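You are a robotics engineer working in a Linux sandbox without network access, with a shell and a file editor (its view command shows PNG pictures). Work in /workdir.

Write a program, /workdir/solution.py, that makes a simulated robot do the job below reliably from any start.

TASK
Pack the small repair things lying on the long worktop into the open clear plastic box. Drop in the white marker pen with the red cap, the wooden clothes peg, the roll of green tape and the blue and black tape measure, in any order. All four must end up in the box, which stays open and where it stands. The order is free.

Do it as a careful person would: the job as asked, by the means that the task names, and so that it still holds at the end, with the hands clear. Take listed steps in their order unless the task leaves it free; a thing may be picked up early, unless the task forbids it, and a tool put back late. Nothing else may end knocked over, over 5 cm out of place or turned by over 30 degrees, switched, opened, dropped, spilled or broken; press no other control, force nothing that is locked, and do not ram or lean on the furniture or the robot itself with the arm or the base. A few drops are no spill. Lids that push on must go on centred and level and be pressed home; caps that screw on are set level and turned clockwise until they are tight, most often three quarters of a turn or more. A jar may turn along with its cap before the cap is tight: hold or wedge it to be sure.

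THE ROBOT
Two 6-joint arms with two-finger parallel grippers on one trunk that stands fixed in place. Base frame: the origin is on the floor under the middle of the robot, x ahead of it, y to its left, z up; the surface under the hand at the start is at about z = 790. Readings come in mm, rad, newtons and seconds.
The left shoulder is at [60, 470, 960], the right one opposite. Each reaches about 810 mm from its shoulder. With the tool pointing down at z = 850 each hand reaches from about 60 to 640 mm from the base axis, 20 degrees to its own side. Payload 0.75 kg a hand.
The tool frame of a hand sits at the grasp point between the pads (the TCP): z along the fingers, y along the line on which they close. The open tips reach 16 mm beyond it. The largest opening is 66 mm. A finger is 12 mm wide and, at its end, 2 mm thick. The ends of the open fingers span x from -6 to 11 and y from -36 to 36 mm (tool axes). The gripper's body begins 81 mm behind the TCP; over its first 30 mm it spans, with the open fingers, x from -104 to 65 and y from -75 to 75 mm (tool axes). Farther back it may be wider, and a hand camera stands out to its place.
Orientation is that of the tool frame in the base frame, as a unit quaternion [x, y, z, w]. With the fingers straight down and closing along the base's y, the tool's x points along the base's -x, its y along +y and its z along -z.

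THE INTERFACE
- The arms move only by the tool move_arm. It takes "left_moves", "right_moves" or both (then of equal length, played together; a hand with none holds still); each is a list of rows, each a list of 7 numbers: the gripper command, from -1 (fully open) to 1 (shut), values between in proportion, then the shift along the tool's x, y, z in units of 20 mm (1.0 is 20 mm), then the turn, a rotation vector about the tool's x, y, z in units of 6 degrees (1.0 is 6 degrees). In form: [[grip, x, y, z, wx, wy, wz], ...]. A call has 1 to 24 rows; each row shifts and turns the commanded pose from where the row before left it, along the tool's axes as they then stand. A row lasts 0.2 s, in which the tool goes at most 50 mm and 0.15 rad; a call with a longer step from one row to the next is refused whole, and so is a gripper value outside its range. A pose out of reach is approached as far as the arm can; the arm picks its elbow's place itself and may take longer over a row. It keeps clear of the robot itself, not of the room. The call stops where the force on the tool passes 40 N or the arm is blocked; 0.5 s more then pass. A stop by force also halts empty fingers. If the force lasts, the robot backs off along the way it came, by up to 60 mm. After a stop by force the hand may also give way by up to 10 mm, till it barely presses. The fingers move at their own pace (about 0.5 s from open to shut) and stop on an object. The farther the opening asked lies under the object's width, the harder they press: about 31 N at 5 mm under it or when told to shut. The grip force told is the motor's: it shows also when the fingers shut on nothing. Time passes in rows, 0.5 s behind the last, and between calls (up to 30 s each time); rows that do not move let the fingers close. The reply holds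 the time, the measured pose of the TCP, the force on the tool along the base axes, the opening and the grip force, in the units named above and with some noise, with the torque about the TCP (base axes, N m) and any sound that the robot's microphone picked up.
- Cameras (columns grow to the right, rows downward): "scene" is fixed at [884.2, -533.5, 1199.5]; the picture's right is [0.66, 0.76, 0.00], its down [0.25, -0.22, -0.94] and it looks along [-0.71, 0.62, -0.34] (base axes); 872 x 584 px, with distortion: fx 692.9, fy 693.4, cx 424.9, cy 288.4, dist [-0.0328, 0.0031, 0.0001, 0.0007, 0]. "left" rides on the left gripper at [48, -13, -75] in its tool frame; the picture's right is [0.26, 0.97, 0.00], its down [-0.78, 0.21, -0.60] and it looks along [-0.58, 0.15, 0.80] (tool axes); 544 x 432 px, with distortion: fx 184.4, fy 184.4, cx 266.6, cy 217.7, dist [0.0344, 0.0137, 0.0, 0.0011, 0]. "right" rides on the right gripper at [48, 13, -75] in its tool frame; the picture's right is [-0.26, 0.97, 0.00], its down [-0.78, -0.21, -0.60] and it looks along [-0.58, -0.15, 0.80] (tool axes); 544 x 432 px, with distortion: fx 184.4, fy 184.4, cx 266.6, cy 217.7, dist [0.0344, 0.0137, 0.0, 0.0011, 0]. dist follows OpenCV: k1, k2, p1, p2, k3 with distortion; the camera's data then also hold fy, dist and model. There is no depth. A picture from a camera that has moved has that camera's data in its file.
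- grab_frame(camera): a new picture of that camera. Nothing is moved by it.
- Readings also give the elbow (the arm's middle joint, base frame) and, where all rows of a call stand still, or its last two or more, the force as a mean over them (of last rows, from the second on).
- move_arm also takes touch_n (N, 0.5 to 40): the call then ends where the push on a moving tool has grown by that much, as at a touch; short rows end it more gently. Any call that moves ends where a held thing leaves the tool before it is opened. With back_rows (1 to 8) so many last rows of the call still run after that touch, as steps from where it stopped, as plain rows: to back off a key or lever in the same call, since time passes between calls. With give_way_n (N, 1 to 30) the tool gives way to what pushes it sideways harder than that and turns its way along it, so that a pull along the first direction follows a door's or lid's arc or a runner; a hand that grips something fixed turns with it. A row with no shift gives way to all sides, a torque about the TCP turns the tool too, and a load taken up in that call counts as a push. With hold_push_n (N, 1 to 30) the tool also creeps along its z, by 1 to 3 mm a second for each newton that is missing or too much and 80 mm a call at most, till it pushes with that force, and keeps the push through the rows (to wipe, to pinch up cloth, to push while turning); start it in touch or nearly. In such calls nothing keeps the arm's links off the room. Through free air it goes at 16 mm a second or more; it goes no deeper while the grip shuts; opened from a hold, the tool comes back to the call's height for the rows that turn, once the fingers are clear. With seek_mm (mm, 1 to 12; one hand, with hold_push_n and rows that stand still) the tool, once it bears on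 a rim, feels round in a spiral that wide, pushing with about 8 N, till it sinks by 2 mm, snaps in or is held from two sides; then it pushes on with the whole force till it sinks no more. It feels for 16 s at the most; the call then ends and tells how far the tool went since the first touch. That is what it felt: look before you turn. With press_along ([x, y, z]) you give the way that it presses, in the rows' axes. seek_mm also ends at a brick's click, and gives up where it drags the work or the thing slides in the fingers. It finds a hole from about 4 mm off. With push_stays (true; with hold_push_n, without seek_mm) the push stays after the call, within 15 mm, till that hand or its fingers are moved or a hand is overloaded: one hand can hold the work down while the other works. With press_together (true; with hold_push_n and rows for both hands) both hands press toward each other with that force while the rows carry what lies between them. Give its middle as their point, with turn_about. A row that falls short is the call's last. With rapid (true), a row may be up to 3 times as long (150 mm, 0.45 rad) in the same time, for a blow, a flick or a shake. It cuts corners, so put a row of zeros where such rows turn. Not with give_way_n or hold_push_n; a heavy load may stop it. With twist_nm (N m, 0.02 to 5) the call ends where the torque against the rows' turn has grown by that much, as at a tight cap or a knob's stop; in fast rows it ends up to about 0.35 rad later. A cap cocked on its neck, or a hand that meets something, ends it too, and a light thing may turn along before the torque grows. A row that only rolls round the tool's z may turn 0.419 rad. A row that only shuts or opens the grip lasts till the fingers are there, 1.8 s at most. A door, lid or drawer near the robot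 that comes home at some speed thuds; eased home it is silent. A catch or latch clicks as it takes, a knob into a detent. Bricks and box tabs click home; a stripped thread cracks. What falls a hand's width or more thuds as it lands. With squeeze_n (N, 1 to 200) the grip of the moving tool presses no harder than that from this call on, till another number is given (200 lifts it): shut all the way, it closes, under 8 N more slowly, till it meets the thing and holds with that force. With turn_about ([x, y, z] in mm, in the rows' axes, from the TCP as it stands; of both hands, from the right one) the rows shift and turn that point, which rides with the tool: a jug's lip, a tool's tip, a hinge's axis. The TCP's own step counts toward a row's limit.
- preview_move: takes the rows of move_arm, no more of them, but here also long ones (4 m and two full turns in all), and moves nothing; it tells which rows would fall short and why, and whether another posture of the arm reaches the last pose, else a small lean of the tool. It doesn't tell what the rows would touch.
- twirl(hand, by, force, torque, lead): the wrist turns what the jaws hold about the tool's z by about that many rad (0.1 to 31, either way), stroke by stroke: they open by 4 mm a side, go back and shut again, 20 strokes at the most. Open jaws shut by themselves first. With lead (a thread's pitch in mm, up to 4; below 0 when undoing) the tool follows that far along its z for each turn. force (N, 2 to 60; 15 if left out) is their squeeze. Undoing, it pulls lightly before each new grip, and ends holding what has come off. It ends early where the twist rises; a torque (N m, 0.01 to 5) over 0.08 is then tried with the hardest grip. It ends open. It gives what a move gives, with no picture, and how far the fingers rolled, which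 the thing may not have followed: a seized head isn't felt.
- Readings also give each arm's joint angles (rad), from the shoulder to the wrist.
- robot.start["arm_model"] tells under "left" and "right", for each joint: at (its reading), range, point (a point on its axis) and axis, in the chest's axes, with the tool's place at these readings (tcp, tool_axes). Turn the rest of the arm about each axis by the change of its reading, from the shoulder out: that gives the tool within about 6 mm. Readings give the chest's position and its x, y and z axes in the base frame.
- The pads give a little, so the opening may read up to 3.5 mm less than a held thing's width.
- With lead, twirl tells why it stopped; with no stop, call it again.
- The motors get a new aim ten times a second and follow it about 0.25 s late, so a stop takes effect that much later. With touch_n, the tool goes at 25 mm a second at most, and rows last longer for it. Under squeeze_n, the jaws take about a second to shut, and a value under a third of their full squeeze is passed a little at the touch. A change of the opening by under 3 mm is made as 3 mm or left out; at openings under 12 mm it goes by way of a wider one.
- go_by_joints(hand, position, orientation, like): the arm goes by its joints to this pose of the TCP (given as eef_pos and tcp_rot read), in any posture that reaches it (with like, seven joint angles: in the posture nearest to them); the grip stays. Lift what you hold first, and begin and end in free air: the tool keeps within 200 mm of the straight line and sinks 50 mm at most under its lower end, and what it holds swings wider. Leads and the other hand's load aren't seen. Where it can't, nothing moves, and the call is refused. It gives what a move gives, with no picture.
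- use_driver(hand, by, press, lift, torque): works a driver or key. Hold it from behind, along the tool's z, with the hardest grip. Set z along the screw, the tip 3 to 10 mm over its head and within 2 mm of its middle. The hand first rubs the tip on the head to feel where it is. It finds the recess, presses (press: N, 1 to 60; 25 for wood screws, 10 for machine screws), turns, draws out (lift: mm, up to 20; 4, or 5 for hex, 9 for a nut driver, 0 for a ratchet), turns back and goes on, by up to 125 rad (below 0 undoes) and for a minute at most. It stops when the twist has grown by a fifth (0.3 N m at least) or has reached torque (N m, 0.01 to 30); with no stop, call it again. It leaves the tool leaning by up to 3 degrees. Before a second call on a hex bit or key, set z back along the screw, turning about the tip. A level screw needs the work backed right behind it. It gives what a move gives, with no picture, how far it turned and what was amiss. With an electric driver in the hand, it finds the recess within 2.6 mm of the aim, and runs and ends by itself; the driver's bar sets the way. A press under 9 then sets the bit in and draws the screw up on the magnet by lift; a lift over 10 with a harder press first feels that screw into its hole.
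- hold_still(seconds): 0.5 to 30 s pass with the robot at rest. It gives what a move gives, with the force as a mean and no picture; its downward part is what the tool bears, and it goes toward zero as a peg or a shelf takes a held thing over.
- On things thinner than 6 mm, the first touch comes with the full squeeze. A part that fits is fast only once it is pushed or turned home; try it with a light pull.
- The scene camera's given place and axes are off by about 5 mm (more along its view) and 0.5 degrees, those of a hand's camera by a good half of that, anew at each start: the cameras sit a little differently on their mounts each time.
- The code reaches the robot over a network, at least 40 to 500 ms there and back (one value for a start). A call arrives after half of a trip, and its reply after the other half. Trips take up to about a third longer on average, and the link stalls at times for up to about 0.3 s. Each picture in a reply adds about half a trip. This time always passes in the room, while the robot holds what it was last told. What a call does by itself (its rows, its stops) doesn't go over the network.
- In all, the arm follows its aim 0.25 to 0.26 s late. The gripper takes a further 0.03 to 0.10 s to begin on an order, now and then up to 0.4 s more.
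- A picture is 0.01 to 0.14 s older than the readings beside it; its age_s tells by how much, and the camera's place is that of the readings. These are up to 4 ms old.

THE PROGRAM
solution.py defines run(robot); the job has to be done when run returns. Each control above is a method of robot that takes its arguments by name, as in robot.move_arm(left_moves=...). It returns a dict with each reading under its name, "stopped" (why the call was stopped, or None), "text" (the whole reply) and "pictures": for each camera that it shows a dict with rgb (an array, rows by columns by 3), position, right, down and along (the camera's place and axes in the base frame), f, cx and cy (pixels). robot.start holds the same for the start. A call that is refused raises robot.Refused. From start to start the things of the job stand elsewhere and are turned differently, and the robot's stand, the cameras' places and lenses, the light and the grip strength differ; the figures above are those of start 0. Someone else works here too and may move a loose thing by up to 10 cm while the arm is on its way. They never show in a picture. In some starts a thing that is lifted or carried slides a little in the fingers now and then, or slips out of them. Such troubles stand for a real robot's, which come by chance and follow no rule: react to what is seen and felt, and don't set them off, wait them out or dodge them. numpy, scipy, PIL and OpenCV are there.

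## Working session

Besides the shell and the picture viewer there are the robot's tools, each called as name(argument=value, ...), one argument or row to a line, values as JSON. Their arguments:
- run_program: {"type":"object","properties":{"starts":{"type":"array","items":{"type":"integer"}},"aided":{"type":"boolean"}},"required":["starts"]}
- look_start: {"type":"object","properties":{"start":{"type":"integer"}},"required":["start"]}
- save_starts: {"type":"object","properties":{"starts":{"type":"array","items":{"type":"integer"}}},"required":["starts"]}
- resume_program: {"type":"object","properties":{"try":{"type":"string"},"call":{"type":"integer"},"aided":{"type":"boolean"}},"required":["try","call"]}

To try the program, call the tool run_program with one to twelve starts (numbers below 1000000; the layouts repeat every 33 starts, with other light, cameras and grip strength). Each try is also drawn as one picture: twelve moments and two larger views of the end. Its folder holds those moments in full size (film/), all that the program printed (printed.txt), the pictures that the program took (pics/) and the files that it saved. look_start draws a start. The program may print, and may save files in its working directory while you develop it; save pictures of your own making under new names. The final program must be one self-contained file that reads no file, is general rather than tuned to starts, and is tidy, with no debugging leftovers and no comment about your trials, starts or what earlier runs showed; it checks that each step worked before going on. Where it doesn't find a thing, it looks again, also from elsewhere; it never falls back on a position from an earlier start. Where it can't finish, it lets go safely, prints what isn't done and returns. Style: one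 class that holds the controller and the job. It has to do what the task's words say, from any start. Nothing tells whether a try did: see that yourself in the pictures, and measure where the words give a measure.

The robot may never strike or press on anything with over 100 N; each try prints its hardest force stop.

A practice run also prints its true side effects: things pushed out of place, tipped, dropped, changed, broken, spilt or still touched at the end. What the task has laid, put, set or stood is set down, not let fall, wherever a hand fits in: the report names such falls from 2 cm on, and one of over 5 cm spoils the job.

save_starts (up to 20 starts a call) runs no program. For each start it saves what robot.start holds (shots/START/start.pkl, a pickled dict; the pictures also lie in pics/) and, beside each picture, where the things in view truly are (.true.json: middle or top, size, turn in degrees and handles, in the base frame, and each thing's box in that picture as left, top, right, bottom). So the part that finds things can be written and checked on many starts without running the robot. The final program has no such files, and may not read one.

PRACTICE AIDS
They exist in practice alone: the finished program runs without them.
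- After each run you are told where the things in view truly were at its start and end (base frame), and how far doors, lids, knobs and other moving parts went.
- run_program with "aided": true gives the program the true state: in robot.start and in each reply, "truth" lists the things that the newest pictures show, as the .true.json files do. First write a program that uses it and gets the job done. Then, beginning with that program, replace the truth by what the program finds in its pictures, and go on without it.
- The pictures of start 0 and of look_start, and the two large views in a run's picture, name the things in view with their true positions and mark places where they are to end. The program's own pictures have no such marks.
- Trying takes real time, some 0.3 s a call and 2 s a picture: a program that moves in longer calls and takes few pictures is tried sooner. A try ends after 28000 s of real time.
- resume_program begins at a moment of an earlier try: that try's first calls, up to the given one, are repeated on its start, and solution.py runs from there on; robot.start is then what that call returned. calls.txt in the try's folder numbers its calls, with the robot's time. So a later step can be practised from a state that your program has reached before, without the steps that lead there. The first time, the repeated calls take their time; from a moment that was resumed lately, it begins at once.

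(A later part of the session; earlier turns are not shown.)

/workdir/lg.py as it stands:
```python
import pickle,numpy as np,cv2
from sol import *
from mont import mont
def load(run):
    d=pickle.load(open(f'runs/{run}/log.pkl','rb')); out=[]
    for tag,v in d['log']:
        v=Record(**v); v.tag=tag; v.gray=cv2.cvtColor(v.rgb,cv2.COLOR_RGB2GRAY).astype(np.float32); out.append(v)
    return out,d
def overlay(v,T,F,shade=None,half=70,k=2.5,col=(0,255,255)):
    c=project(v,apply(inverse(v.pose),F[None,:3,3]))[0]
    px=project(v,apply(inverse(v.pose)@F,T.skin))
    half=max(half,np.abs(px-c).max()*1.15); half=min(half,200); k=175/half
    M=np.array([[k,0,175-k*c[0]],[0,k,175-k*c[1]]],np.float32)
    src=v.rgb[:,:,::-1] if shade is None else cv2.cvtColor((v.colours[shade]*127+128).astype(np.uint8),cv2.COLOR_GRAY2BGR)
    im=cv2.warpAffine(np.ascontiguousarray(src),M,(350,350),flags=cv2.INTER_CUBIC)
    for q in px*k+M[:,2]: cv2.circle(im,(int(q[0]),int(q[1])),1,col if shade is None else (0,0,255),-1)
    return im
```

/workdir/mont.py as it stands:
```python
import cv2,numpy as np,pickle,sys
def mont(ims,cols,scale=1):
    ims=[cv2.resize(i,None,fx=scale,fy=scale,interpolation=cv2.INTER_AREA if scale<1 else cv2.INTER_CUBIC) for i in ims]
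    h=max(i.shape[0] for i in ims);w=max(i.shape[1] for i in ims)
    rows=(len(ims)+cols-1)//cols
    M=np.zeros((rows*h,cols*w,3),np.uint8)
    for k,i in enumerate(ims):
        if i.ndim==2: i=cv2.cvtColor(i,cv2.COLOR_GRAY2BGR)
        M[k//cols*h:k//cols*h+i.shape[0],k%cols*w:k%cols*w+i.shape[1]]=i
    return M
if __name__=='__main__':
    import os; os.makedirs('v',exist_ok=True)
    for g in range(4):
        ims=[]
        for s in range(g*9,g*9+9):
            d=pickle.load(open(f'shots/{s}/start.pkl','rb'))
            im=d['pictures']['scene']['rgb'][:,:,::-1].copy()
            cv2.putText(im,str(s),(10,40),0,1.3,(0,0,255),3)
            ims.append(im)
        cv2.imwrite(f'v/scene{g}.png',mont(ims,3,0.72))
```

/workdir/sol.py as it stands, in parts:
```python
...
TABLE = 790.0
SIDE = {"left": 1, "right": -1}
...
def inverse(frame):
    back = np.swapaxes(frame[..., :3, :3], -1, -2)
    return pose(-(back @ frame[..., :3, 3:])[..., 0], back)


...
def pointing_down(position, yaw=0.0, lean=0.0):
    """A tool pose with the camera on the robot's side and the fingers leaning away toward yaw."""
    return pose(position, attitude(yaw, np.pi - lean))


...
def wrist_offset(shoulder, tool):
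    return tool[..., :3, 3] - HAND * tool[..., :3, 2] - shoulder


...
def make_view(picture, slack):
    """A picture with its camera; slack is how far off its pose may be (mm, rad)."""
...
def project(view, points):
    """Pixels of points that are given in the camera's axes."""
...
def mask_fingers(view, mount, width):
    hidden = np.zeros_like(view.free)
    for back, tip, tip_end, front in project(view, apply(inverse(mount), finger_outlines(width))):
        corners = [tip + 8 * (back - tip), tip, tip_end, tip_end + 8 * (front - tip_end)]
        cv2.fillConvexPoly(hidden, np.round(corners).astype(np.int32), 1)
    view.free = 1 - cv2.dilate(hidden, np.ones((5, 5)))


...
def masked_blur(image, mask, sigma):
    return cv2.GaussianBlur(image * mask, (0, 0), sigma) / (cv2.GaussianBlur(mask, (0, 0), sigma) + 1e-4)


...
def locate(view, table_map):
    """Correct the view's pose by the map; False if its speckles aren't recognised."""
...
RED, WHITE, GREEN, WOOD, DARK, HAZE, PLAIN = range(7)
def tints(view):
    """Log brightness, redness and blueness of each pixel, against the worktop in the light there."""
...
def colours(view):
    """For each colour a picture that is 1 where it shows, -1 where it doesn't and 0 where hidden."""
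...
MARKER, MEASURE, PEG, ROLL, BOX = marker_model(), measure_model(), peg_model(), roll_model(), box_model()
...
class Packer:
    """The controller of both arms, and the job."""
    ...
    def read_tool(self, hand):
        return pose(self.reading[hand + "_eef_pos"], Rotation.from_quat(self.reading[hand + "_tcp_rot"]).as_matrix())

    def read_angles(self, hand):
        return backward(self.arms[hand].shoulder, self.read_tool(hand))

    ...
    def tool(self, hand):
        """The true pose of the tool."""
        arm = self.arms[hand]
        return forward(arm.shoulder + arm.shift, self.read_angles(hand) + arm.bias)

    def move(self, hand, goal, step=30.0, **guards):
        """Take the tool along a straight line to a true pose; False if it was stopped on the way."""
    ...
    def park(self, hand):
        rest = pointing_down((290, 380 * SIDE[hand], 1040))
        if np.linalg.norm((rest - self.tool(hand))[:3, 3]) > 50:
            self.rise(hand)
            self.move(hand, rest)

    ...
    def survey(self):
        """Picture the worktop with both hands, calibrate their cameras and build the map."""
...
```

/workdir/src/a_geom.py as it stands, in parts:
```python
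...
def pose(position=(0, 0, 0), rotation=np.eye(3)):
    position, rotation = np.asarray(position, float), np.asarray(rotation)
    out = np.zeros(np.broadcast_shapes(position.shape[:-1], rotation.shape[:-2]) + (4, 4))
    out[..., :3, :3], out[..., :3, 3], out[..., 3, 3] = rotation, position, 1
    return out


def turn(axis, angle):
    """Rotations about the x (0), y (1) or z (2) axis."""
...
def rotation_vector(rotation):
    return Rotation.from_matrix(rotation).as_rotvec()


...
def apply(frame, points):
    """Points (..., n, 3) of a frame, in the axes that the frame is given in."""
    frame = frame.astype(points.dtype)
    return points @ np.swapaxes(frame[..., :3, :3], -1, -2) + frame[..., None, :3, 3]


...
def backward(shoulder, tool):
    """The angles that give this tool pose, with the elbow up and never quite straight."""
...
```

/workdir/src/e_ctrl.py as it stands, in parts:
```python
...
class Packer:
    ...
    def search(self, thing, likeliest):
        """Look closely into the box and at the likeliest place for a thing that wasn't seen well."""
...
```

View /workdir/v/a.png

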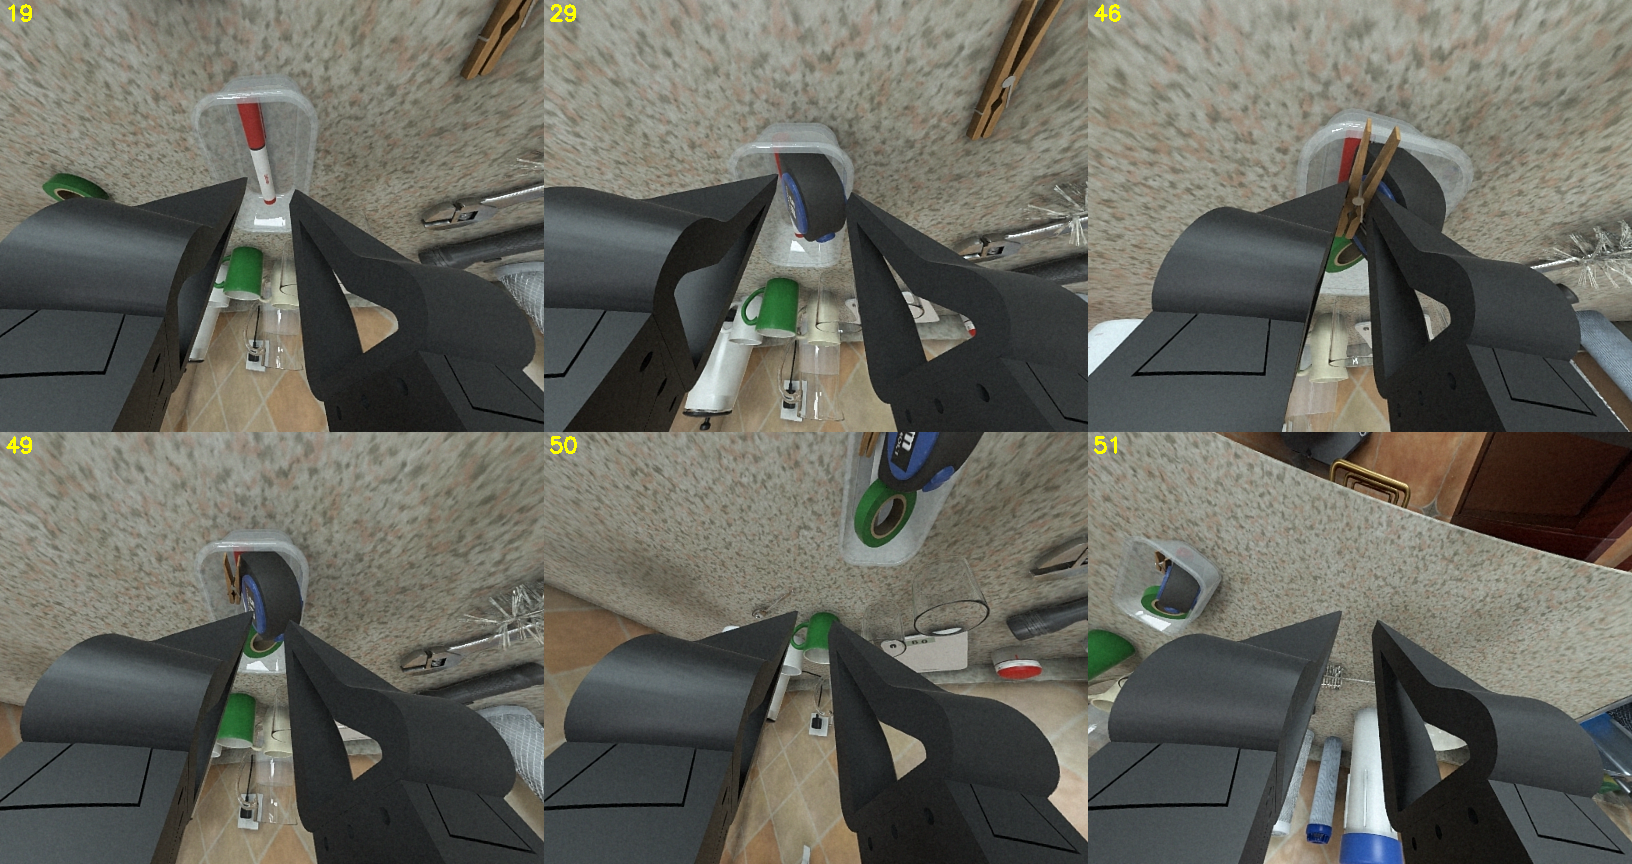

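```bash
cd /workdir && sed -n '/PUT_IN/,/CHOOSE/p' runs/011_start4/trace.txt | head -22 | cut -c1-170; cat > q2.py <<'E'
from lg import *
vs,d=load('011_start4')
for k,v in enumerate(vs[:54]):
    if k>0 and v.cam=='left':
        print(k,getattr(v,'ties','--'),v.pose[:3,3].round(0),(v.pose-v.guess)[:3,3].round(1),np.degrees(rotation_vector(v.pose[:3,:3]@v.guess[:3,:3].T)).round(1), np.degrees(backward(np.array([60,470,960.]),v.tool)).round(0) if hasattr(v,'tool') else '')
E
python q2.py
```

```text
PUT_IN [36 61s]
  hold score 0.52 in tool [-17.2  -0.1  19. ] d [1.1 0.  2.1] [-0.  2. -0.] room (495.6 -44.1 919.2 y147 p6 r11) truth [492.0, -44.0, 923.0] y148.0 t11
  note box (491.0 -26.3 790.0 y151 p0 r0) score 0.06  truth [495.0, -31.0, 820.0] y-28.0 t0
  [39 70s] move l [467. -24. 882.] err [2.1 2.5 1.8] F [-17.  22.   3.] w 17.8
  look #16 l 263 [ -9.9  10.2 -28.5] z 855.5
  hold score 0.37 in tool [-23.1  -0.1  22.2] d [-5.9  0.   3.2] [-0.  7.  0.] room (481.5 -27.3 839.1 y148 p-9 r10) truth [471.0, -22.0, 836.0] y150.0 t27
  lower [ 1. 12. 25.] [176.   6.  -9.] cost 21
  [41 72s] move l [461. -20. 847.] err [-0.7 -3.3  2.5] F [ 16. -16.   2.] w 17.8
  look #17 l 623 [ 2.  -2.1  6.2] z 856.2
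  hold score 0.32 in tool [-24.9  -0.1  15.9] d [-1.8 -0.  -6.3] [ 0. -7.  0.] room (485.8 -41.2 848.2 y149 p2 r9) truth [475.0, -37.0, 838.0] y149.0 t23
  [43 74s] move l [462. -21. 826.] err [-4.7  4.9 -4.8] F [  9. -11.   7.] w 17.8
  note marker pen (479.1 -31.9 809.8 y147 p-6 r0) score 0.32 IN (7.7 10.6 19.8 y-4 p-6 r-0) truth [478.0, -39.0, 829.0] y147.0 t25
  [45 77s] move l [458. -11. 851.] err [ -4.9   5.3 -18.3] F [ 14. -16.  -6.] w 25.6
INSPECT_BOX [46 78s]
  look #19 l FAILED [0. 0. 0.] z 961.4
  note box (480.4 -10.6 790.0 y150 p0 r0) score 0.33  truth [479.0, -13.0, 820.0] y-30.0 t0
  note marker pen (481.1 -17.5 802.0 y154 p-1 r0) score 0.34 IN (-4.0 5.6 12.0 y4 p-1 r0) truth [478.0, -17.0, 803.0] y155.0 t18
CHOOSE tape measure (0.0 0.0 22.9 y-180 p9 r-180) cost 23 left False
PUT_IN [63 104s]
  hold score 0.61 in tool [ 0.3  0.  19.1] d [-0.6  0.  -4.4] [0. 0. 0.] room (453.9 13.6 949.6 y-42 p-9 r-2) truth [452.0, 11.0, 946.0] y-41.0 t3
  note box (480.9 -11.3 790.0 y148 p0 r0) score 0.39  truth [479.0, -13.0, 820.0] y-30.0 t0
  look #26 l 302 [ -4.3   5.7 -19.3] z 903.6
1 -- [ 260.  292. 1085.] [-0.6 -2.7  1.1] [-4.2 -1.6  0.8] 
2 -- [ 364.  284. 1066.] [ 0.6 -0.8  1.3] [-3.9 -2.2  0.4] 
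3 -- [ 364.  123. 1048.] [-5.6 -3.3  2.5] [-4.4  0.1 -0.6] 
4 -- [ 336.   66. 1065.] [-5.  -2.4  2.8] [-4.5  0.3 -0.4] 
5 -- [ 257.   71. 1080.] [-4.5 -2.5  3.6] [-4.6  0.7  0.6] 
11 294 [284. 102. 963.] [-0.5 -0.9  0.2] [-0.1 -0.1 -0.2] [ -58.   27.   89.   17.   70. -121.]
12 229 [283. 111. 887.] [ 0.3  0.2 -1.2] [-0.   0.1  0.1] [ -57.   34.   95.   18.   59. -124.]
13 127 [286. 110. 865.] [-0.1 -0.6  0.4] [-0.1 -0.2 -0.1] [ -57.   37.   95.   18.   55. -126.]
14 242 [284. 111. 968.] [-0.   0.3  2.8] [ 0.2  0.2 -0. ] [ -57.   26.   89.   16.   71. -119.]
15 575 [417.   8. 982.] [ 4.8 -3.2 15.1] [-2.6 -3.   0.5] [-49.  64.  22.  -5.  71. -16.]
16 263 [403.  19. 916.] [ -6.8   6.9 -23.6] [ 3.4  3.  -0.1] [-49.  64.  34.  -6.  66. -18.]
17 623 [402.   8. 912.] [ 1.3 -1.6  5.2] [-0.7 -0.6  0.2] [-50.  65.  34.  -5.  62. -18.]
18 394 [ 455.   70. 1002.] [-3.3  3.   1.8] [-0.2 -0.4  0. ] [-44.  58.  29.  -3.  70.   6.]
19 -- [ 394.   64. 1005.] [0. 0. 0.] [0. 0. 0.] [-49.  46.  50.   0.  59.  -0.]
20 492 [ 386.   -2. 1023.] [ 7.  -8.4 18.1] [-3.1 -2.  -0. ] [-54.  59.  23.   2.  72.  -6.]
21 185 [360.  76. 952.] [ -3.4   3.6 -16.8] [ 3.2  2.4 -1.1] [-56.  49.  55.  -9.  78.  81.]
22 304 [364.  70. 936.] [ 0.4 -0.6 -0.2] [-0.1 -0.1 -0. ] [-56.  49.  58. -10.  71.  84.]
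23 306 [364.  70. 912.] [ 0.4  0.2 -0.4] [0. 0. 0.] [-56.  51.  59. -10.  67.  83.]
24 272 [367.  75. 999.] [-0.3  0.9  1.2] [-0.   0.1  0.1] [-55.  47.  50.  -9.  83.  81.]
25 341 [ 396.   51. 1028.] [ 0.3 -0.7  9.2] [-1.7 -1.3  0.3] [-49.  57.  25.  -0.  85.  -7.]
26 302 [396.  55. 967.] [ -2.2   3.  -16. ] [ 2.5  1.9 -0. ] [-50.  60.  33.   2.  79.  -4.]
27 429 [403.  48. 948.] [ 2.2 -1.7  6.2] [-0.6 -0.6 -0. ] [-49.  60.  36.   2.  72.  -5.]
28 375 [ 456.   71. 1034.] [ 3.1 -3.5 18.9] [-3.  -3.2  0.1] [-44.  57.  24.  -2.  74.   5.]
29 -- [ 392.   71. 1001.] [0. 0. 0.] [0. 0. 0.] [-49.  46.  50.  -0.  62.  -0.]
30 377 [ 379.   10. 1013.] [ 0.1  0.9 -2. ] [0.7 0.9 0.3] [-54.  59.  24.   2.  77.  -5.]
41 382 [418. 165. 948.] [ -3.    0.7 -15.2] [ 2.1  2.7 -0.3] [-38.  46.  62.   3.  69. -19.]
42 440 [420. 169. 897.] [-0.2  0.6 -0.1] [-0.   0.  -0.1] [-37.  48.  69.   3.  56. -19.]
43 303 [423. 170. 875.] [-0.1 -0.2  0.1] [ 0.  -0.   0.1] [-37.  50.  69.   3.  53. -19.]
44 383 [421. 169. 971.] [-0.4  0.4  1.5] [-0.   0.1  0. ] [-37.  43.  62.   2.  69. -18.]
45 501 [378.  14. 990.] [ 3.2 -5.2 16.5] [-3.2 -2.3  0.2] [-54.  62.  23.   7.  83. -23.]
46 356 [370.  27. 928.] [ -3.    5.  -17.3] [ 3.1  2.1 -0.2] [-54.  63.  34.   7.  78. -21.]
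47 469 [375.  17. 937.] [-0.3  0.9  0.7] [0.1 0.1 0. ] [-54.  63.  32.   7.  76. -23.]
48 372 [ 449.   83. 1026.] [-2.8  2.3 -1.5] [ 0.1 -0.2  0. ] [-44.  56.  28.  -1.  75.   5.]
49 28 [375.  90. 986.] [-12.7  13.5 -25.5] [ 3.5  2.5 -0.1] [-49.  44.  56.   1.  65.  -1.]
50 -- [ 365.   31. 1003.] [0. 0. 0.] [0. 0. 0.] [-54.  52.  39.   2.  71.  -6.]
51 -- [ 258.  298. 1086.] [0. 0. 0.] [0. 0. 0.] [-32.  -0. 100.  -1.  79. -32.]
52 -- [ 364.  286. 1067.] [0. 0. 0.] [0. 0. 0.] [-28.  13.  88.   8.  66. -30.]
53 -- [ 371.  125. 1046.] [0. 0. 0.] [0. 0. 0.] [-49.  28.  72.  27.  61. -59.]
```

```bash
cd /workdir && cat > x1.py <<'E'
from sol import *
import pickle
def run(robot):
    p=Packer(robot); h='left'; a=p.arms[h]
    p.park('right'); p.park('left')
    def show(tag):
        r=p.reading; print(tag,'%.1f'%r['time_s'],np.round(r[h+'_eef_pos'],1),'aim-read',np.round(1000*(a.aim-p.read_angles(h))).astype(int),'J',np.round(r[h+'_joint angles'],3),'F',np.round(r[h+'_ft_force']),r['stopped'] or '')
    def go(pos,lean,step=22):
        d=np.array(pos[:2])-a.shoulder[:2]
        G=pointing_down(pos,np.arctan2(d[1],d[0]),lean)
        p.move(h,G,step); print('goal',pos,'span %.0f'%np.linalg.norm(wrist_offset(a.shoulder,G))); show('  move')
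        for k in range(3):
            p.reading=robot.hold_still(seconds=0.5); show('  hold')
    go((330,190,920),0.1)
    go((490,-30,925),0.47); go((490,-30,895),0.47,15); go((490,-30,880),0.47,12); go((490,-30,925),0.47,12)
    go((400,100,930),0.2)
    go((490,-30,925),0.6); go((490,-30,895),0.6,15); go((490,-30,880),0.6,12); go((490,-30,925),0.6,12)
E
cat > solution.py <<'E'
import sys; sys.path.insert(0,'/workdir')
from x1 import run
E
```

```text
(no output)
```

run_program(
  starts=[4],
  aided=true,
)

```text
start 4: the program ran to its end; ended at 59 s after 42 calls; force stops 0; side effects: none; picture: runs/012_start4/film.png
truly, at the start (base frame, mm): marker pen middle [318.0, 189.0, 799.0], turned -123.0 degrees; food box middle [495.0, -31.0, 820.0], turned -28.0 degrees; clothes peg middle [473.0, 163.0, 795.0], turned -19.0 degrees; insulating tape middle [389.0, -292.0, 799.0], turned 139.0 degrees; tape measure middle [326.0, 16.0, 823.0], turned -134.0 degrees; teaspoon middle [575.0, -280.0, 797.0], turned -85.0 degrees; tumbler middle [650.0, 20.0, 836.0], turned -90.0 degrees; mug middle [670.0, -220.0, 837.0], turned -130.0 degrees; tumbler middle [700.0, -80.0, 836.0], turned -90.0 degrees
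truly, at the end (base frame, mm): marker pen middle [318.0, 189.0, 799.0], turned -123.0 degrees; food box middle [495.0, -31.0, 820.0], turned -28.0 degrees; clothes peg middle [473.0, 163.0, 795.0], turned -19.0 degrees; insulating tape middle [389.0, -292.0, 799.0], turned 139.0 degrees; tape measure middle [326.0, 16.0, 823.0], turned -134.0 degrees; tumbler middle [650.0, 20.0, 836.0], turned -90.0 degrees; tumbler middle [700.0, -80.0, 836.0], turned -90.0 degrees; mug middle [670.0, -220.0, 837.0], turned -130.0 degrees; teaspoon middle [575.0, -280.0, 797.0], turned -85.0 degrees; milk jug middle [770.0, -175.0, 840.0], turned -100.0 degrees; adjustable spanner middle [680.0, 220.0, 798.0], turned -78.0 degrees; torch middle [800.0, 190.0, 812.0], turned -70.0 degrees; mug middle [710.0, -350.0, 837.0], turned -160.0 degrees; measuring jug middle [635.0, -495.0, 862.0], turned -90.0 degrees; top drawer middle [489.0, 278.0, 627.0], slid to 0.0 (shut 0.0, open 400.0); bottle brush middle [595.0, 350.0, 822.0], turned -86.0 degrees
truly, parts that move: top drawer slides from 0 (shut) to 400 (open) mm: 0 at the start, 0 to 0 on the way, 0 at the end
822 0.4   0.    1.461 0.002 1.086 0.   ] F [ 10. -11.  -2.] 
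  hold 38.7 [398.3 105.  931.9] aim-read [  2 -25   5   6  -2   1] J [0.822 0.398 0.    1.463 0.002 1.086 0.   ] F [  9. -11.  -2.] 
goal (490, -30, 925) span 562
  move 41.0 [490.6 -32.9 933. ] aim-read [  0   7  -4   2 -14   7] J [ 0.864  0.757  0.     0.949 -0.003  0.819  0.005] F [-16.  19.  -2.] 
  hold 42.2 [491.2 -34.1 933.6] aim-read [  0   3   5   3 -16   6] J [ 0.864  0.763  0.     0.941 -0.003  0.819  0.005] F [-16.  19.  -1.] 
  hold 43.4 [491.2 -34.3 933.8] aim-read [  0   3   6   3 -17   7] J [ 0.864  0.763  0.     0.941 -0.003  0.819  0.005] F [-14.  17.  -2.] 
  hold 44.5 [491.3 -34.5 933.9] aim-read [  1   3   5   1 -14  10] J [ 0.864  0.763  0.     0.939 -0.003  0.819  0.005] F [-12.  16.  -1.] 
goal (490, -30, 895) span 556
  move 45.8 [489.5 -27.6 892.4] aim-read [  4   6  13   5 -11   0] J [ 0.859  0.785  0.     1.03   0.003  0.733 -0.01 ] F [ 2. -4.  6.] 
  hold 47.0 [489.5 -27.1 891.7] aim-read [ 3  7  9  5 -8  0] J [ 0.857  0.785  0.     1.031  0.005  0.731 -0.01 ] F [ 1. -3.  6.] 
  hold 48.2 [489.5 -26.9 891.2] aim-read [ 3  7  7  5 -6 -1] J [ 0.857  0.785  0.     1.031  0.005  0.731 -0.01 ] F [ 2. -2.  5.] 
  hold 49.3 [489.2 -26.9 890.5] aim-read [ 4  7  5  5 -4  0] J [ 0.857  0.785  0.     1.031  0.005  0.731 -0.01 ] F [ 0. -2.  6.] 
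goal (490, -30, 880) span 553
  move 50.2 [489.4 -29.2 878.2] aim-read [ -2   5   6   7 -11  -5] J [ 0.86   0.808  0.     1.031 -0.003  0.71   0.009] F [-7.  9.  3.] 
  hold 51.4 [489.2 -29.4 877.4] aim-read [ -1   3   7   3 -11  -2] J [ 0.862  0.81   0.     1.031 -0.003  0.709  0.009] F [-6.  7.  2.] 
  hold 52.6 [489.2 -29.5 877.2] aim-read [ -1   3   7   3 -10  -2] J [ 0.862  0.81   0.     1.031 -0.003  0.709  0.009] F [-6.  7.  3.] 
  hold 53.7 [489.1 -29.7 877.1] aim-read [  0   2   8   3 -11  -1] J [ 0.862  0.812  0.     1.031 -0.003  0.709  0.009] F [-5.  6.  3.] 
goal (490, -30, 925) span 562
  move 55.2 [489.6 -31.5 918.7] aim-read [  1 -42   0   0  -6   4] J [ 0.862  0.778  0.     0.951  0.002  0.822 -0.009] F [ 1. -1. -9.] 
  hold 56.4 [489.7 -31.7 920.5] aim-read [  1 -38  -2   1  -2   3] J [ 0.862  0.775  0.     0.951  0.002  0.824 -0.009] F [ 2. -2. -8.] 
  hold 57.6 [489.7 -31.7 921.3] aim-read [  1 -38  -1   1  -4   3] J [ 0.862  0.775  0.     0.949  0.002  0.824 -0.009] F [ 2. -5. -6.] 
  hold 58.7 [490.  -31.8 922. ] aim-read [  1 -39   3   1  -7   3] J [ 0.862  0.775  0.     0.949  0.002  0.824 -0.009] F [ 4. -5. -6.]
```

```bash
cd /workdir && head -32 runs/012_start4/printed.txt | cut -c1-170; python - <<'E'
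import pickle
d=pickle.load(open('shots/4/start.pkl','rb'))
print(d['arm_model']['left'])
E
```

```text
goal (330, 190, 920) span 402
  move 8.2 [330.6 189.  922. ] aim-read [ -4  17 -11   7  -6   7] J [ 0.806  0.133  0.     1.881 -0.005  1.026  0.007] F [-9. 10. -1.] 
  hold 9.4 [331.1 188.1 921.4] aim-read [ -3  15 -10   7  -3   3] J [ 0.808  0.136  0.     1.878 -0.005  1.025  0.005] F [-8. 10.  1.] 
  hold 10.6 [331.3 187.8 921.6] aim-read [-3 14 -8  7 -4  4] J [ 0.808  0.138  0.     1.876 -0.005  1.025  0.005] F [-7.  9.  0.] 
  hold 11.7 [331.4 187.1 921.8] aim-read [-2 13 -7  5 -2  6] J [ 0.808  0.138  0.     1.876 -0.005  1.025  0.005] F [-7.  8.  0.] 
goal (490, -30, 925) span 587
  move 15.2 [489.4 -29.3 920.7] aim-read [-1  0  9 -1 -9  8] J [ 0.862  0.894  0.     0.682 -0.003  1.114  0.002] F [-14.  18.  -1.] 
  hold 16.4 [488.9 -29.8 920.6] aim-read [ -1  -1  11   2 -11   5] J [ 0.862  0.894  0.     0.684  0.     1.112 -0.002] F [-5.  6.  1.] 
  hold 17.6 [488.9 -29.8 920.1] aim-read [-1 -1 10  2 -9  5] J [ 0.862  0.894  0.     0.684  0.     1.112 -0.002] F [-5.  6.  3.] 
  hold 18.7 [488.8 -29.9 919.9] aim-read [-1 -1  9  2 -9  5] J [ 0.862  0.894  0.     0.684  0.     1.112 -0.002] F [-5.  6.  2.] 
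goal (490, -30, 895) span 580
  move 19.8 [488.3 -29.1 894. ] aim-read [  0 -18   4   4  -5   2] J [ 0.862  0.88   0.     0.805  0.     0.988 -0.002] F [ 15. -17.   2.] 
  hold 21.0 [488.  -29.  892.8] aim-read [  0 -17  -2   3   0   4] J [ 0.862  0.878  0.     0.808  0.002  0.984 -0.002] F [ 15. -18.   1.] 
  hold 22.2 [487.9 -28.9 892.8] aim-read [  0 -17  -3   3   1   4] J [ 0.862  0.878  0.     0.81   0.002  0.984 -0.002] F [ 14. -17.   2.] 
  hold 23.3 [487.9 -28.8 892.7] aim-read [  0 -16  -4   3   1   4] J [ 0.862  0.878  0.     0.81   0.002  0.984 -0.002] F [ 12. -15.   1.] 
goal (490, -30, 880) span 577
  move 24.4 [491.1 -32.9 883.9] aim-read [ 2  8 -6  3 -3  4] J [ 0.862  0.904  0.     0.792  0.002  0.967 -0.002] F [-18.  20.  -0.] 
  hold 25.6 [491.4 -33.  884.1] aim-read [ 2  6 -3  3 -5  3] J [ 0.862  0.904  0.     0.791  0.002  0.967 -0.002] F [-17.  18.  -1.] 
  hold 26.8 [491.6 -33.2 884.2] aim-read [ 1  7 -5  4 -1  3] J [ 0.862  0.906  0.     0.789  0.002  0.967 -0.002] F [-16.  17.   1.] 
  hold 27.9 [491.8 -33.1 884.4] aim-read [ 1  7 -4  5 -2  2] J [ 0.86   0.906  0.     0.789  0.002  0.967 -0.002] F [-14.  16.   2.] 
goal (490, -30, 925) span 587
  move 29.4 [488.1 -28.7 910.8] aim-read [  2 -39  -9   5   8   0] J [ 0.86   0.899  0.     0.702  0.     1.1   -0.002] F [-0.  0. -8.] 
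  hold 30.6 [488.3 -28.8 911.9] aim-read [  2 -40  -3   5   3   0] J [ 0.86   0.897  0.     0.7    0.002  1.1   -0.002] F [ 0.  0. -9.] 
  hold 31.8 [488.4 -28.7 912.8] aim-read [  2 -38  -6   4   5   2] J [ 0.86   0.897  0.     0.698  0.002  1.101 -0.002] F [ 1. -2. -8.] 
  hold 32.9 [488.7 -29.  913.4] aim-read [  2 -41   1   4   0   2] J [ 0.86   0.897  0.     0.698  0.002  1.101 -0.002] F [ 2. -3. -6.] 
goal (400, 100, 930) span 492
  move 35.2 [399.3 103.6 931.6] aim-read [  4 -27   5   2   6   4] J [0.824 0.401 0.    1.461 0.    1.08  0.   ] F [ 13. -15.  -1.] 
  hold 36.4 [398.4 104.7 931.6] aim-read [  3 -27   6   6  -2   1] J [0.824 0.4   0.    1.461 0.002 1.086 0.   ] F [ 10. -12.  -2.] 
  hold 37.6 [398.3 104.9 931.8] aim-read [  3 -26   5   6  -2   1] J [0.822 0.4   0.    1.461 0.002 1.086 0.   ] F [ 10. -11.  -2.] 
  hold 38.7 [398.3 105.  931.9] aim-read [  2 -25   5   6  -2   1] J [0.822 0.398 0.    1.463 0.002 1.086 0.   ] F [  9. -11.  -2.] 
goal (490, -30, 925) span 562
  move 41.0 [490.6 -32.9 933. ] aim-read [  0   7  -4   2 -14   7] J [ 0.864  0.757  0.     0.949 -0.003  0.819  0.005] F [-16.  19.  -2.] 
{'at': [1.04964, 0.27838, 0.0, 1.05941, 0.00035, 1.81602, 1.04929], 'range': [[-3.05433, 3.05433], [-1.81514, 1.22173], [0.0, 0.0], [0.03491, 3.10669], [-3.05433, 3.05433], [-1.8326, 2.19911], [-3.05433, 3.05433]], 'point': [[60.0, 470.0, -48.1], [60.0, 470.0, 0.0], [60.0, 470.0, 0.0], [129.6, 348.8, 272.1], [226.5, 180.1, 318.2], [274.9, 95.7, 341.3], [274.2, 96.8, 236.6]], 'axis': [[0.0, 0.0, -1.0], [0.8672, 0.4979, 0.0], [0.0, 0.0, 0.0], [0.8672, 0.4979, 0.0], [-0.4845, 0.8438, -0.2308], [0.8673, 0.4979, -0.0004], [0.0065, -0.0105, 0.9999]], 'slides': [False, False, False, False, False, False, False], 'tcp': [273.7, 97.8, 141.6], 'tool_axes': [[-1.0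, -0.0005, 0.0057], [-0.0004, 0.9999, 0.0105], [-0.0057, 0.0105, -0.9999]]}
```

```bash
cd /workdir && ls runs/011_start4/pics | head -8; ls runs/011_start4/pics | wc -l; cat > q2.py <<'E'
from lg import *
import json,glob,sys
run=sys.argv[1]
vs,d=load(run)
js=sorted(glob.glob(f'runs/{run}/pics/*.json'))
js=[j for j in js if 'true' not in j and not j.split('/')[-1].startswith('000')]
print(len(js),len(vs))
for k,(v,j) in enumerate(zip(vs[:int(sys.argv[3])],js)):
    if k>0 and v.cam==sys.argv[2]:
        c=json.load(open(j)); R=np.array([c['right'],c['down'],c['along']]).T
        print(k,getattr(v,'ties','--'),np.round(v.pose[:3,3]-c['position'],1),np.degrees(rotation_vector(v.pose[:3,:3]@R.T)).round(1),'guess-read',np.round(v.guess[:3,3]-c['position'],1),c.get('age_s'), np.degrees(backward(np.array([60,470*SIDE[v.cam],960.]),v.tool)).round(0) if hasattr(v,'tool') else '')
E
python q2.py 011_start4 left 50
```

```text
000_left.json
000_left.png
000_right.json
000_right.png
000_scene.json
000_scene.png
004_scene.json
004_scene.png
130
62 62
1 -- [-2.8 -2.9 -1.5] [-4.3 -1.5  0.9] guess-read [-2.2 -0.1 -2.6] 0.018 
2 -- [-1.7 -2.1 -1.2] [-4.2 -1.8  0.5] guess-read [-2.3 -1.3 -2.5] 0.039 
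3 -- [-5.7 -3.3 -0.5] [-4.5  0.3 -0.7] guess-read [-0.1 -0.  -3. ] 0.023 
4 -- [-5.8 -2.7 -0.5] [-4.6  0.2 -0.3] guess-read [-0.8 -0.3 -3.3] 0.041 
5 -- [-6.3 -3.1  0.3] [-4.6  0.5  0.6] guess-read [-1.7 -0.7 -3.3] 0.025 
11 294 [-5.9 -3.8 -0.3] [-4.7  0.9  0.6] guess-read [-5.4 -2.9 -0.4] 0.034 [ -58.   27.   89.   17.   70. -121.]
12 229 [-5.4 -4.3 -1.3] [-4.7  0.8  1.3] guess-read [-5.7 -4.4 -0. ] 0.018 [ -57.   34.   95.   18.   59. -124.]
13 127 [-5.  -4.3 -1.2] [-4.6  0.8  1.5] guess-read [-4.9 -3.7 -1.6] 0.049 [ -57.   37.   95.   18.   55. -126.]
14 242 [-5.6 -3.8 -0.4] [-4.8  0.8  0.6] guess-read [-5.5 -4.1 -3.2] 0.031 [ -57.   26.   89.   16.   71. -119.]
15 575 [-1.7 -6.3 22.4] [-7.8 -3.1  0.5] guess-read [-6.5 -3.1  7.2] 0.024 [-49.  64.  22.  -5.  71. -16.]
16 263 [-6.6 -0.8 -1.5] [-4.4 -0.4  1.1] guess-read [ 0.1 -7.8 22.1] 0.032 [-49.  64.  34.  -6.  66. -18.]
17 623 [-5.6 -2.  -0.3] [-4.5 -0.3  1. ] guess-read [-6.9 -0.4 -5.5] 0.04 [-50.  65.  34.  -5.  62. -18.]
18 394 [-8.7  2.  -3.2] [-4.5 -0.9  0.4] guess-read [-5.3 -1.  -5. ] 0.024 [-44.  58.  29.  -3.  70.   6.]
19 -- [-7.2 -0.9  3.7] [-5.7 -1.4  0.7] guess-read [-7.2 -0.9  3.7] 0.025 [-49.  46.  50.   0.  59.  -0.]
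20 492 [-4.3 -4.8 19.1] [-7.8 -2.3 -0.1] guess-read [-11.3   3.6   1. ] 0.046 [-54.  59.  23.   2.  72.  -6.]
21 185 [-6.4 -0.3 -4.6] [-4.5 -0.2  1.5] guess-read [-3.  -3.9 12.2] 0.025 [-56.  49.  55.  -9.  78.  81.]
22 304 [-6.  -0.4 -4.5] [-4.5 -0.2  1.7] guess-read [-6.4  0.2 -4.2] 0.033 [-56.  49.  58. -10.  71.  84.]
23 306 [-6.1 -0.2 -4.5] [-4.4 -0.3  1.8] guess-read [-6.4 -0.3 -4. ] 0.047 [-56.  51.  59. -10.  67.  83.]
24 272 [-6.2  0.  -4. ] [-4.6 -0.1  1.2] guess-read [-6.  -0.8 -5.3] 0.033 [-55.  47.  50.  -9.  83.  81.]
25 341 [-6.6 -0.1  3.5] [-5.8 -1.4  0. ] guess-read [-6.9  0.6 -5.7] 0.046 [-49.  57.  25.  -0.  85.  -7.]
26 302 [-7.8  0.6 -5. ] [-4.4 -0.1  0.4] guess-read [-5.6 -2.3 11.1] 0.037 [-50.  60.  33.   2.  79.  -4.]
27 429 [-6.1 -1.3 -3.1] [-4.5 -0.3  0.5] guess-read [-8.4  0.4 -9.2] 0.038 [-49.  60.  36.   2.  72.  -5.]
28 375 [-2.7 -3.8 19. ] [-7.4 -3.9  0.1] guess-read [-5.8 -0.3  0.1] 0.028 [-44.  57.  24.  -2.  74.   5.]
29 -- [-1.5 -7.2 19.2] [-8.4 -3.8  0.6] guess-read [-1.5 -7.2 19.2] 0.036 [-49.  46.  50.  -0.  62.  -0.]
30 377 [-5.  -3.5 11. ] [-6.9 -1.6 -0.1] guess-read [-5.1 -4.4 13.1] 0.027 [-54.  59.  24.   2.  77.  -5.]
41 382 [-4.5 -1.9 -3.9] [-4.4 -1.2  1. ] guess-read [-1.5 -2.6 11.3] 0.023 [-38.  46.  62.   3.  69. -19.]
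42 440 [-3.4 -2.5 -3.4] [-4.2 -1.3  1.4] guess-read [-3.2 -3.2 -3.3] 0.021 [-37.  48.  69.   3.  56. -19.]
43 303 [-3.5 -2.4 -3.4] [-4.2 -1.4  1.5] guess-read [-3.4 -2.3 -3.6] 0.028 [-37.  50.  69.   3.  53. -19.]
44 383 [-3.9 -1.9 -2.8] [-4.3 -1.2  0.9] guess-read [-3.5 -2.3 -4.3] 0.047 [-37.  43.  62.   2.  69. -18.]
45 501 [-4.1 -4.6 12.8] [-7.3 -1.8 -0.2] guess-read [-7.2  0.6 -3.7] 0.049 [-54.  62.  23.   7.  83. -23.]
46 356 [-7.  -0.8 -4.2] [-4.6  0.1  0.2] guess-read [-4.1 -5.9 13.1] 0.024 [-54.  63.  34.   7.  78. -21.]
47 469 [-7.  -0.7 -3. ] [-4.5  0.1  0.1] guess-read [-6.7 -1.6 -3.7] 0.028 [-54.  63.  32.   7.  76. -23.]
48 372 [-8.   1.3 -3.6] [-4.4 -0.9  0.1] guess-read [-5.2 -0.9 -2.2] 0.045 [-44.  56.  28.  -1.  75.   5.]
49 28 [-19.5  12.2 -27.3] [-1.7  1.5  0.6] guess-read [-6.8 -1.3 -1.8] 0.033 [-49.  44.  56.   1.  65.  -1.]
```

```bash
cd /workdir && cat > x1.py <<'E'
from sol import *
def run(robot):
    p=Packer(robot); h='left'; a=p.arms[h]
    p.survey(); p.park('right')
    def go(pos,lean,step=22,n=3):
        d=np.array(pos[:2])-a.shoulder[:2]
        G=pointing_down(pos,np.arctan2(d[1],d[0]),lean)
        p.move(h,G,step); print('goal',pos,'span %.0f'%np.linalg.norm(wrist_offset(a.shoulder,G)),'t',p.reading['time_s'])
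        out=[]
        for k in range(n):
            r=p.reading; pic=robot.grab_frame(camera=h)
            out.append((r,pic))
            if k: p.reading=robot.hold_still(seconds=0.5)
        for r,pic in out:
            v=make_view(pic['pictures'][h],(6,0.04)); raw=v.pose.copy()
            v.pose=v.guess=raw@inverse(M0)@off@a.mount
            mask_fingers(v,a.mount,66); ok=locate(v,p.map)
            print('   ',pic.get('time_s'),ok,'read',np.round((raw@inverse(M0))[:3,3],1),'true-read',np.round((v.pose-raw)[:3,3],1),np.degrees(rotation_vector(v.pose[:3,:3]@raw[:3,:3].T)).round(1),np.round(r[h+'_joint angles'],3)[[1,3,5]])
    M0=inverse(pose(robot.start[h+'_eef_pos'],Rotation.from_quat(robot.start[h+'_tcp_rot']).as_matrix()))@make_view(robot.start['pictures'][h],(1,1)).pose
    off=inverse(p.read_tool(h))@p.tool(h)
    go((330,190,920),0.1)
    go((490,-30,935),0.43,22,5); go((490,-30,900),0.43,15); go((490,-30,935),0.43,15); go((440,20,950),0.5,30,5); go((490,-30,935),0.43,30,5);  go((440,20,950),0.5,8,3); go((490,-30,935),0.43,8,3)
E
```

```text
(no output)
```

run_program(
  starts=[4],
  aided=true,
)

```text
start 4: the program ran to its end; ended at 96 s after 85 calls; force stops 0; side effects: none; picture: runs/013_start4/film.png
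truly, at the start (base frame, mm): marker pen middle [318.0, 189.0, 799.0], turned -123.0 degrees; food box middle [495.0, -31.0, 820.0], turned -28.0 degrees; clothes peg middle [473.0, 163.0, 795.0], turned -19.0 degrees; insulating tape middle [389.0, -292.0, 799.0], turned 139.0 degrees; tape measure middle [326.0, 16.0, 823.0], turned -134.0 degrees; teaspoon middle [575.0, -280.0, 797.0], turned -85.0 degrees; tumbler middle [650.0, 20.0, 836.0], turned -90.0 degrees; mug middle [670.0, -220.0, 837.0], turned -130.0 degrees; tumbler middle [700.0, -80.0, 836.0], turned -90.0 degrees
truly, at the end (base frame, mm): marker pen middle [318.0, 189.0, 799.0], turned -123.0 degrees; food box middle [495.0, -31.0, 820.0], turned -28.0 degrees; clothes peg middle [473.0, 163.0, 795.0], turned -19.0 degrees; insulating tape middle [389.0, -292.0, 799.0], turned 139.0 degrees; tape measure middle [326.0, 16.0, 823.0], turned -134.0 degrees; tumbler middle [650.0, 20.0, 836.0], turned -90.0 degrees; tumbler middle [700.0, -80.0, 836.0], turned -90.0 degrees; mug middle [670.0, -220.0, 837.0], turned -130.0 degrees; teaspoon middle [575.0, -280.0, 797.0], turned -85.0 degrees; adjustable spanner middle [680.0, 220.0, 798.0], turned -78.0 degrees; milk jug middle [770.0, -175.0, 840.0], turned -100.0 degrees; torch middle [800.0, 190.0, 812.0], turned -70.0 degrees; measuring jug middle [635.0, -495.0, 862.0], turned -90.0 degrees; mug middle [710.0, -350.0, 837.0], turned -160.0 degrees; top drawer middle [489.0, 278.0, 627.0], slid to 0.0 (shut 0.0, open 400.0); bottle brush middle [595.0, 350.0, 822.0], turned -86.0 degrees
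truly, parts that move: top drawer slides from 0 (shut) to 400 (open) mm: 0 at the start, 0 to 0 on the way, 0 at the end
7 1.365]
goal (490, -30, 900) span 589 t 56.8
    None True read [492.5 -20.6 895.4] true-read [-7.6  0.6 -3.2] [-4.3 -0.2  0.4] [0.99  0.546 1.237]
    None True read [492.9 -21.6 898. ] true-read [-6.7 -0.3 -1.7] [-4.5 -0.4  0.4] [0.99  0.546 1.237]
    None True read [493.2 -22.  899. ] true-read [-6.7 -0.2 -1.6] [-4.5 -0.4  0.4] [0.99  0.548 1.234]
goal (490, -30, 935) span 597 t 61.9
    None True read [494.2 -23.9 933.6] true-read [-6.9 -0.1  1.7] [-5.1 -0.9  0.1] [1.009 0.408 1.339]
    None True read [493.8 -23.6 931.7] true-read [-8.2  1.4 -2.2] [-4.6 -0.4  0.2] [1.009 0.408 1.339]
    None True read [493.7 -23.3 931.6] true-read [-8.3  1.6 -2.4] [-4.6 -0.4  0.2] [1.007 0.407 1.342]
goal (440, 20, 950) span 520 t 67.4
    None False read [441.7  30.9 937.9] true-read [-1.1 -1.6 -1.6] [-4.2  1.8 -1.2] [0.548 1.229 0.925]
    None True read [441.2  31.5 936.5] true-read [-15.6  12.  -22.9] [-1.7  2.3  0.9] [0.548 1.229 0.925]
    None True read [442.2  30.1 939.5] true-read [-4.9 -2.8 -0.6] [-4.5 -0.4  0.9] [0.546 1.239 0.927]
    None True read [442.2  29.8 940.1] true-read [-5.  -2.8 -0.6] [-4.5 -0.4  0.9] [0.546 1.239 0.927]
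    None True read [442.3  29.7 940.8] true-read [-5.1 -2.8 -0.9] [-4.5 -0.4  0.9] [0.546 1.239 0.927]
goal (490, -30, 935) span 597 t 76.4
    None True read [493.1 -19.5 927.6] true-read [-1.2 -7.2 21.3] [-7.7 -3.2  0.1] [1.004 0.41  1.358]
    None False read [493.1 -19.6 914.7] true-read [-1.1 -1.5 -1.6] [-4.3  1.8 -0.9] [1.004 0.41  1.358]
    None True read [493.4 -19.6 909.6] true-read [-8.9  2.1 -2.6] [-4.5 -0.4  0.3] [1.051 0.382 1.365]
    None True read [493.4 -19.5 910. ] true-read [-8.9  2.1 -2.7] [-4.5 -0.4  0.3] [1.051 0.386 1.365]
    None True read [493.5 -19.4 910.2] true-read [-8.9  2.2 -2.7] [-4.5 -0.4  0.3] [1.049 0.387 1.365]
goal (440, 20, 950) span 520 t 86.5
    None True read [441.4  28.5 949.6] true-read [-5.3 -2.3 -1.7] [-4.4 -0.3  0.9] [0.532 1.227 0.929]
    None True read [442.5  27.2 952. ] true-read [-5.1 -2.7 -0.4] [-4.5 -0.4  0.8] [0.532 1.227 0.929]
    None True read [442.5  26.7 953. ] true-read [-4.9 -2.6 -0.4] [-4.5 -0.4  0.8] [0.531 1.229 0.929]
goal (490, -30, 935) span 597 t 93.2
    None True read [494.1 -20.8 928.8] true-read [-2.8 -4.8 17.8] [-7.4 -2.7  0.1] [1.007 0.403 1.358]
    None True read [494.2 -21.  928.1] true-read [-4.8 -2.6 10.2] [-6.4 -1.9  0.1] [1.007 0.403 1.358]
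    None True read [493.9 -20.6 926.2] true-read [-8.3  1.8 -2.6] [-4.5 -0.4  0.2] [1.018 0.401 1.353]
```

```bash
cd /workdir && head -22 runs/013_start4/printed.txt | cut -c1-170
```

```text
goal (330, 190, 920) span 402 t 40.9
    None True read [334.  191.2 919.8] true-read [-5.4 -2.8 -4.2] [-4.4 -0.6  1.4] [0.166 1.843 1.084]
    None True read [334.1 191.1 919.8] true-read [-5.5 -2.8 -4.2] [-4.4 -0.6  1.4] [0.166 1.843 1.084]
    None True read [334.2 190.7 920.1] true-read [-5.4 -2.8 -4.2] [-4.4 -0.6  1.4] [0.168 1.84  1.082]
goal (490, -30, 935) span 597 t 48.4
    None False read [490.  -18.  913.8] true-read [-1.1 -1.5 -1.6] [-4.3  1.7 -0.8] [1.019 0.414 1.37 ]
    None False read [491.2 -19.5 910.8] true-read [-1.1 -1.5 -1.6] [-4.3  1.7 -0.8] [1.019 0.414 1.37 ]
    None True read [490.5 -19.  908.7] true-read [-8.4  1.7 -2.8] [-4.5 -0.4  0.3] [1.04  0.405 1.365]
    None True read [490.3 -19.  908.7] true-read [-8.3  1.7 -2.8] [-4.5 -0.3  0.3] [1.04  0.407 1.365]
    None True read [490.2 -19.  908.7] true-read [-8.4  1.7 -2.8] [-4.5 -0.4  0.3] [1.04  0.407 1.365]
goal (490, -30, 900) span 589 t 56.8
    None True read [492.5 -20.6 895.4] true-read [-7.6  0.6 -3.2] [-4.3 -0.2  0.4] [0.99  0.546 1.237]
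    None True read [492.9 -21.6 898. ] true-read [-6.7 -0.3 -1.7] [-4.5 -0.4  0.4] [0.99  0.546 1.237]
    None True read [493.2 -22.  899. ] true-read [-6.7 -0.2 -1.6] [-4.5 -0.4  0.4] [0.99  0.548 1.234]
goal (490, -30, 935) span 597 t 61.9
    None True read [494.2 -23.9 933.6] true-read [-6.9 -0.1  1.7] [-5.1 -0.9  0.1] [1.009 0.408 1.339]
    None True read [493.8 -23.6 931.7] true-read [-8.2  1.4 -2.2] [-4.6 -0.4  0.2] [1.009 0.408 1.339]
    None True read [493.7 -23.3 931.6] true-read [-8.3  1.6 -2.4] [-4.6 -0.4  0.2] [1.007 0.407 1.342]
goal (440, 20, 950) span 520 t 67.4
    None False read [441.7  30.9 937.9] true-read [-1.1 -1.6 -1.6] [-4.2  1.8 -1.2] [0.548 1.229 0.925]
    None True read [441.2  31.5 936.5] true-read [-15.6  12.  -22.9] [-1.7  2.3  0.9] [0.548 1.229 0.925]
    None True read [442.2  30.1 939.5] true-read [-4.9 -2.8 -0.6] [-4.5 -0.4  0.9] [0.546 1.239 0.927]
```

```bash
cd /workdir && cat > bd.py <<'E'
"""dataset of box views"""
from lg import *
import re,glob
NAMES={'marker pen':'marker pen','tape measure':'tape measure','clothes peg':'clothes peg','roll of tape':'insulating tape','box':'food box'}
def offset(run):
    o=[]
    for l in open(f'runs/{run}/trace.txt').readlines()[1:7]:
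        m=re.search(r'note (marker pen|roll of tape|clothes peg) \((\S+) (\S+) .*truth \[(\S+), (\S+),',l)
        if m: o.append([float(m[2])-float(m[4]),float(m[3])-float(m[5])])
    return np.mean(o,0)
def tpose(t,off,thing):
    return pose((t['centre'][0]+off[0],t['centre'][1]+off[1],TABLE+thing.rest),turn(2,np.radians(t['yaw'])))
def dataset(runs):
    for run in runs:
        vs,d=load(run); off=offset(run); first=None
        for k,v in enumerate(vs):
            v.k=k; v.run=run
            if hasattr(v,'truth') and 'food box' in v.truth:
                v.box=tpose(v.truth['food box'],off,BOX)
                if first is None: first=v.box
        for v in vs[:11]: v.box=first; v.held=None
        yield run,vs,d,off
if __name__=='__main__':
    def pale(v):
        b,r,bl=tints(v); return b,r,bl
    ims=[]
    for run,vs,d,off in dataset(['011_start2','010_start0','011_start7']):
        for k in {'011_start2':(3,18,33,50),'010_start0':(9,15,19,45),'011_start7':(4,15,19,60)}[run]:
            v=vs[k]; b,r,bl=tints(v)
            p=cv2.GaussianBlur(bl-0.3*r+0.15*b,(0,0),0.7)
            col=colours(v); m=(v.free*(col[[RED,GREEN,WOOD]].max(0)<0)*(b>-0.6)).astype(np.float32)
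            hp=(masked_blur(p,m,1.2)-masked_blur(p,m,12))*m
            a=v.rgb[:,:,::-1].copy()
            for q in project(v,apply(inverse(v.pose)@v.box,BOX.skin)): cv2.circle(a,(int(q[0]),int(q[1])),1,(0,255,255),-1)
            ims.append(np.hstack([a[:300],cv2.cvtColor(np.clip(128+hp[:300]*2500,0,255).astype(np.uint8),cv2.COLOR_GRAY2BGR)]))
    cv2.imwrite('v/a.png',mont(ims,2,0.8))
E
python bd.py
```

```text
(no output)
```

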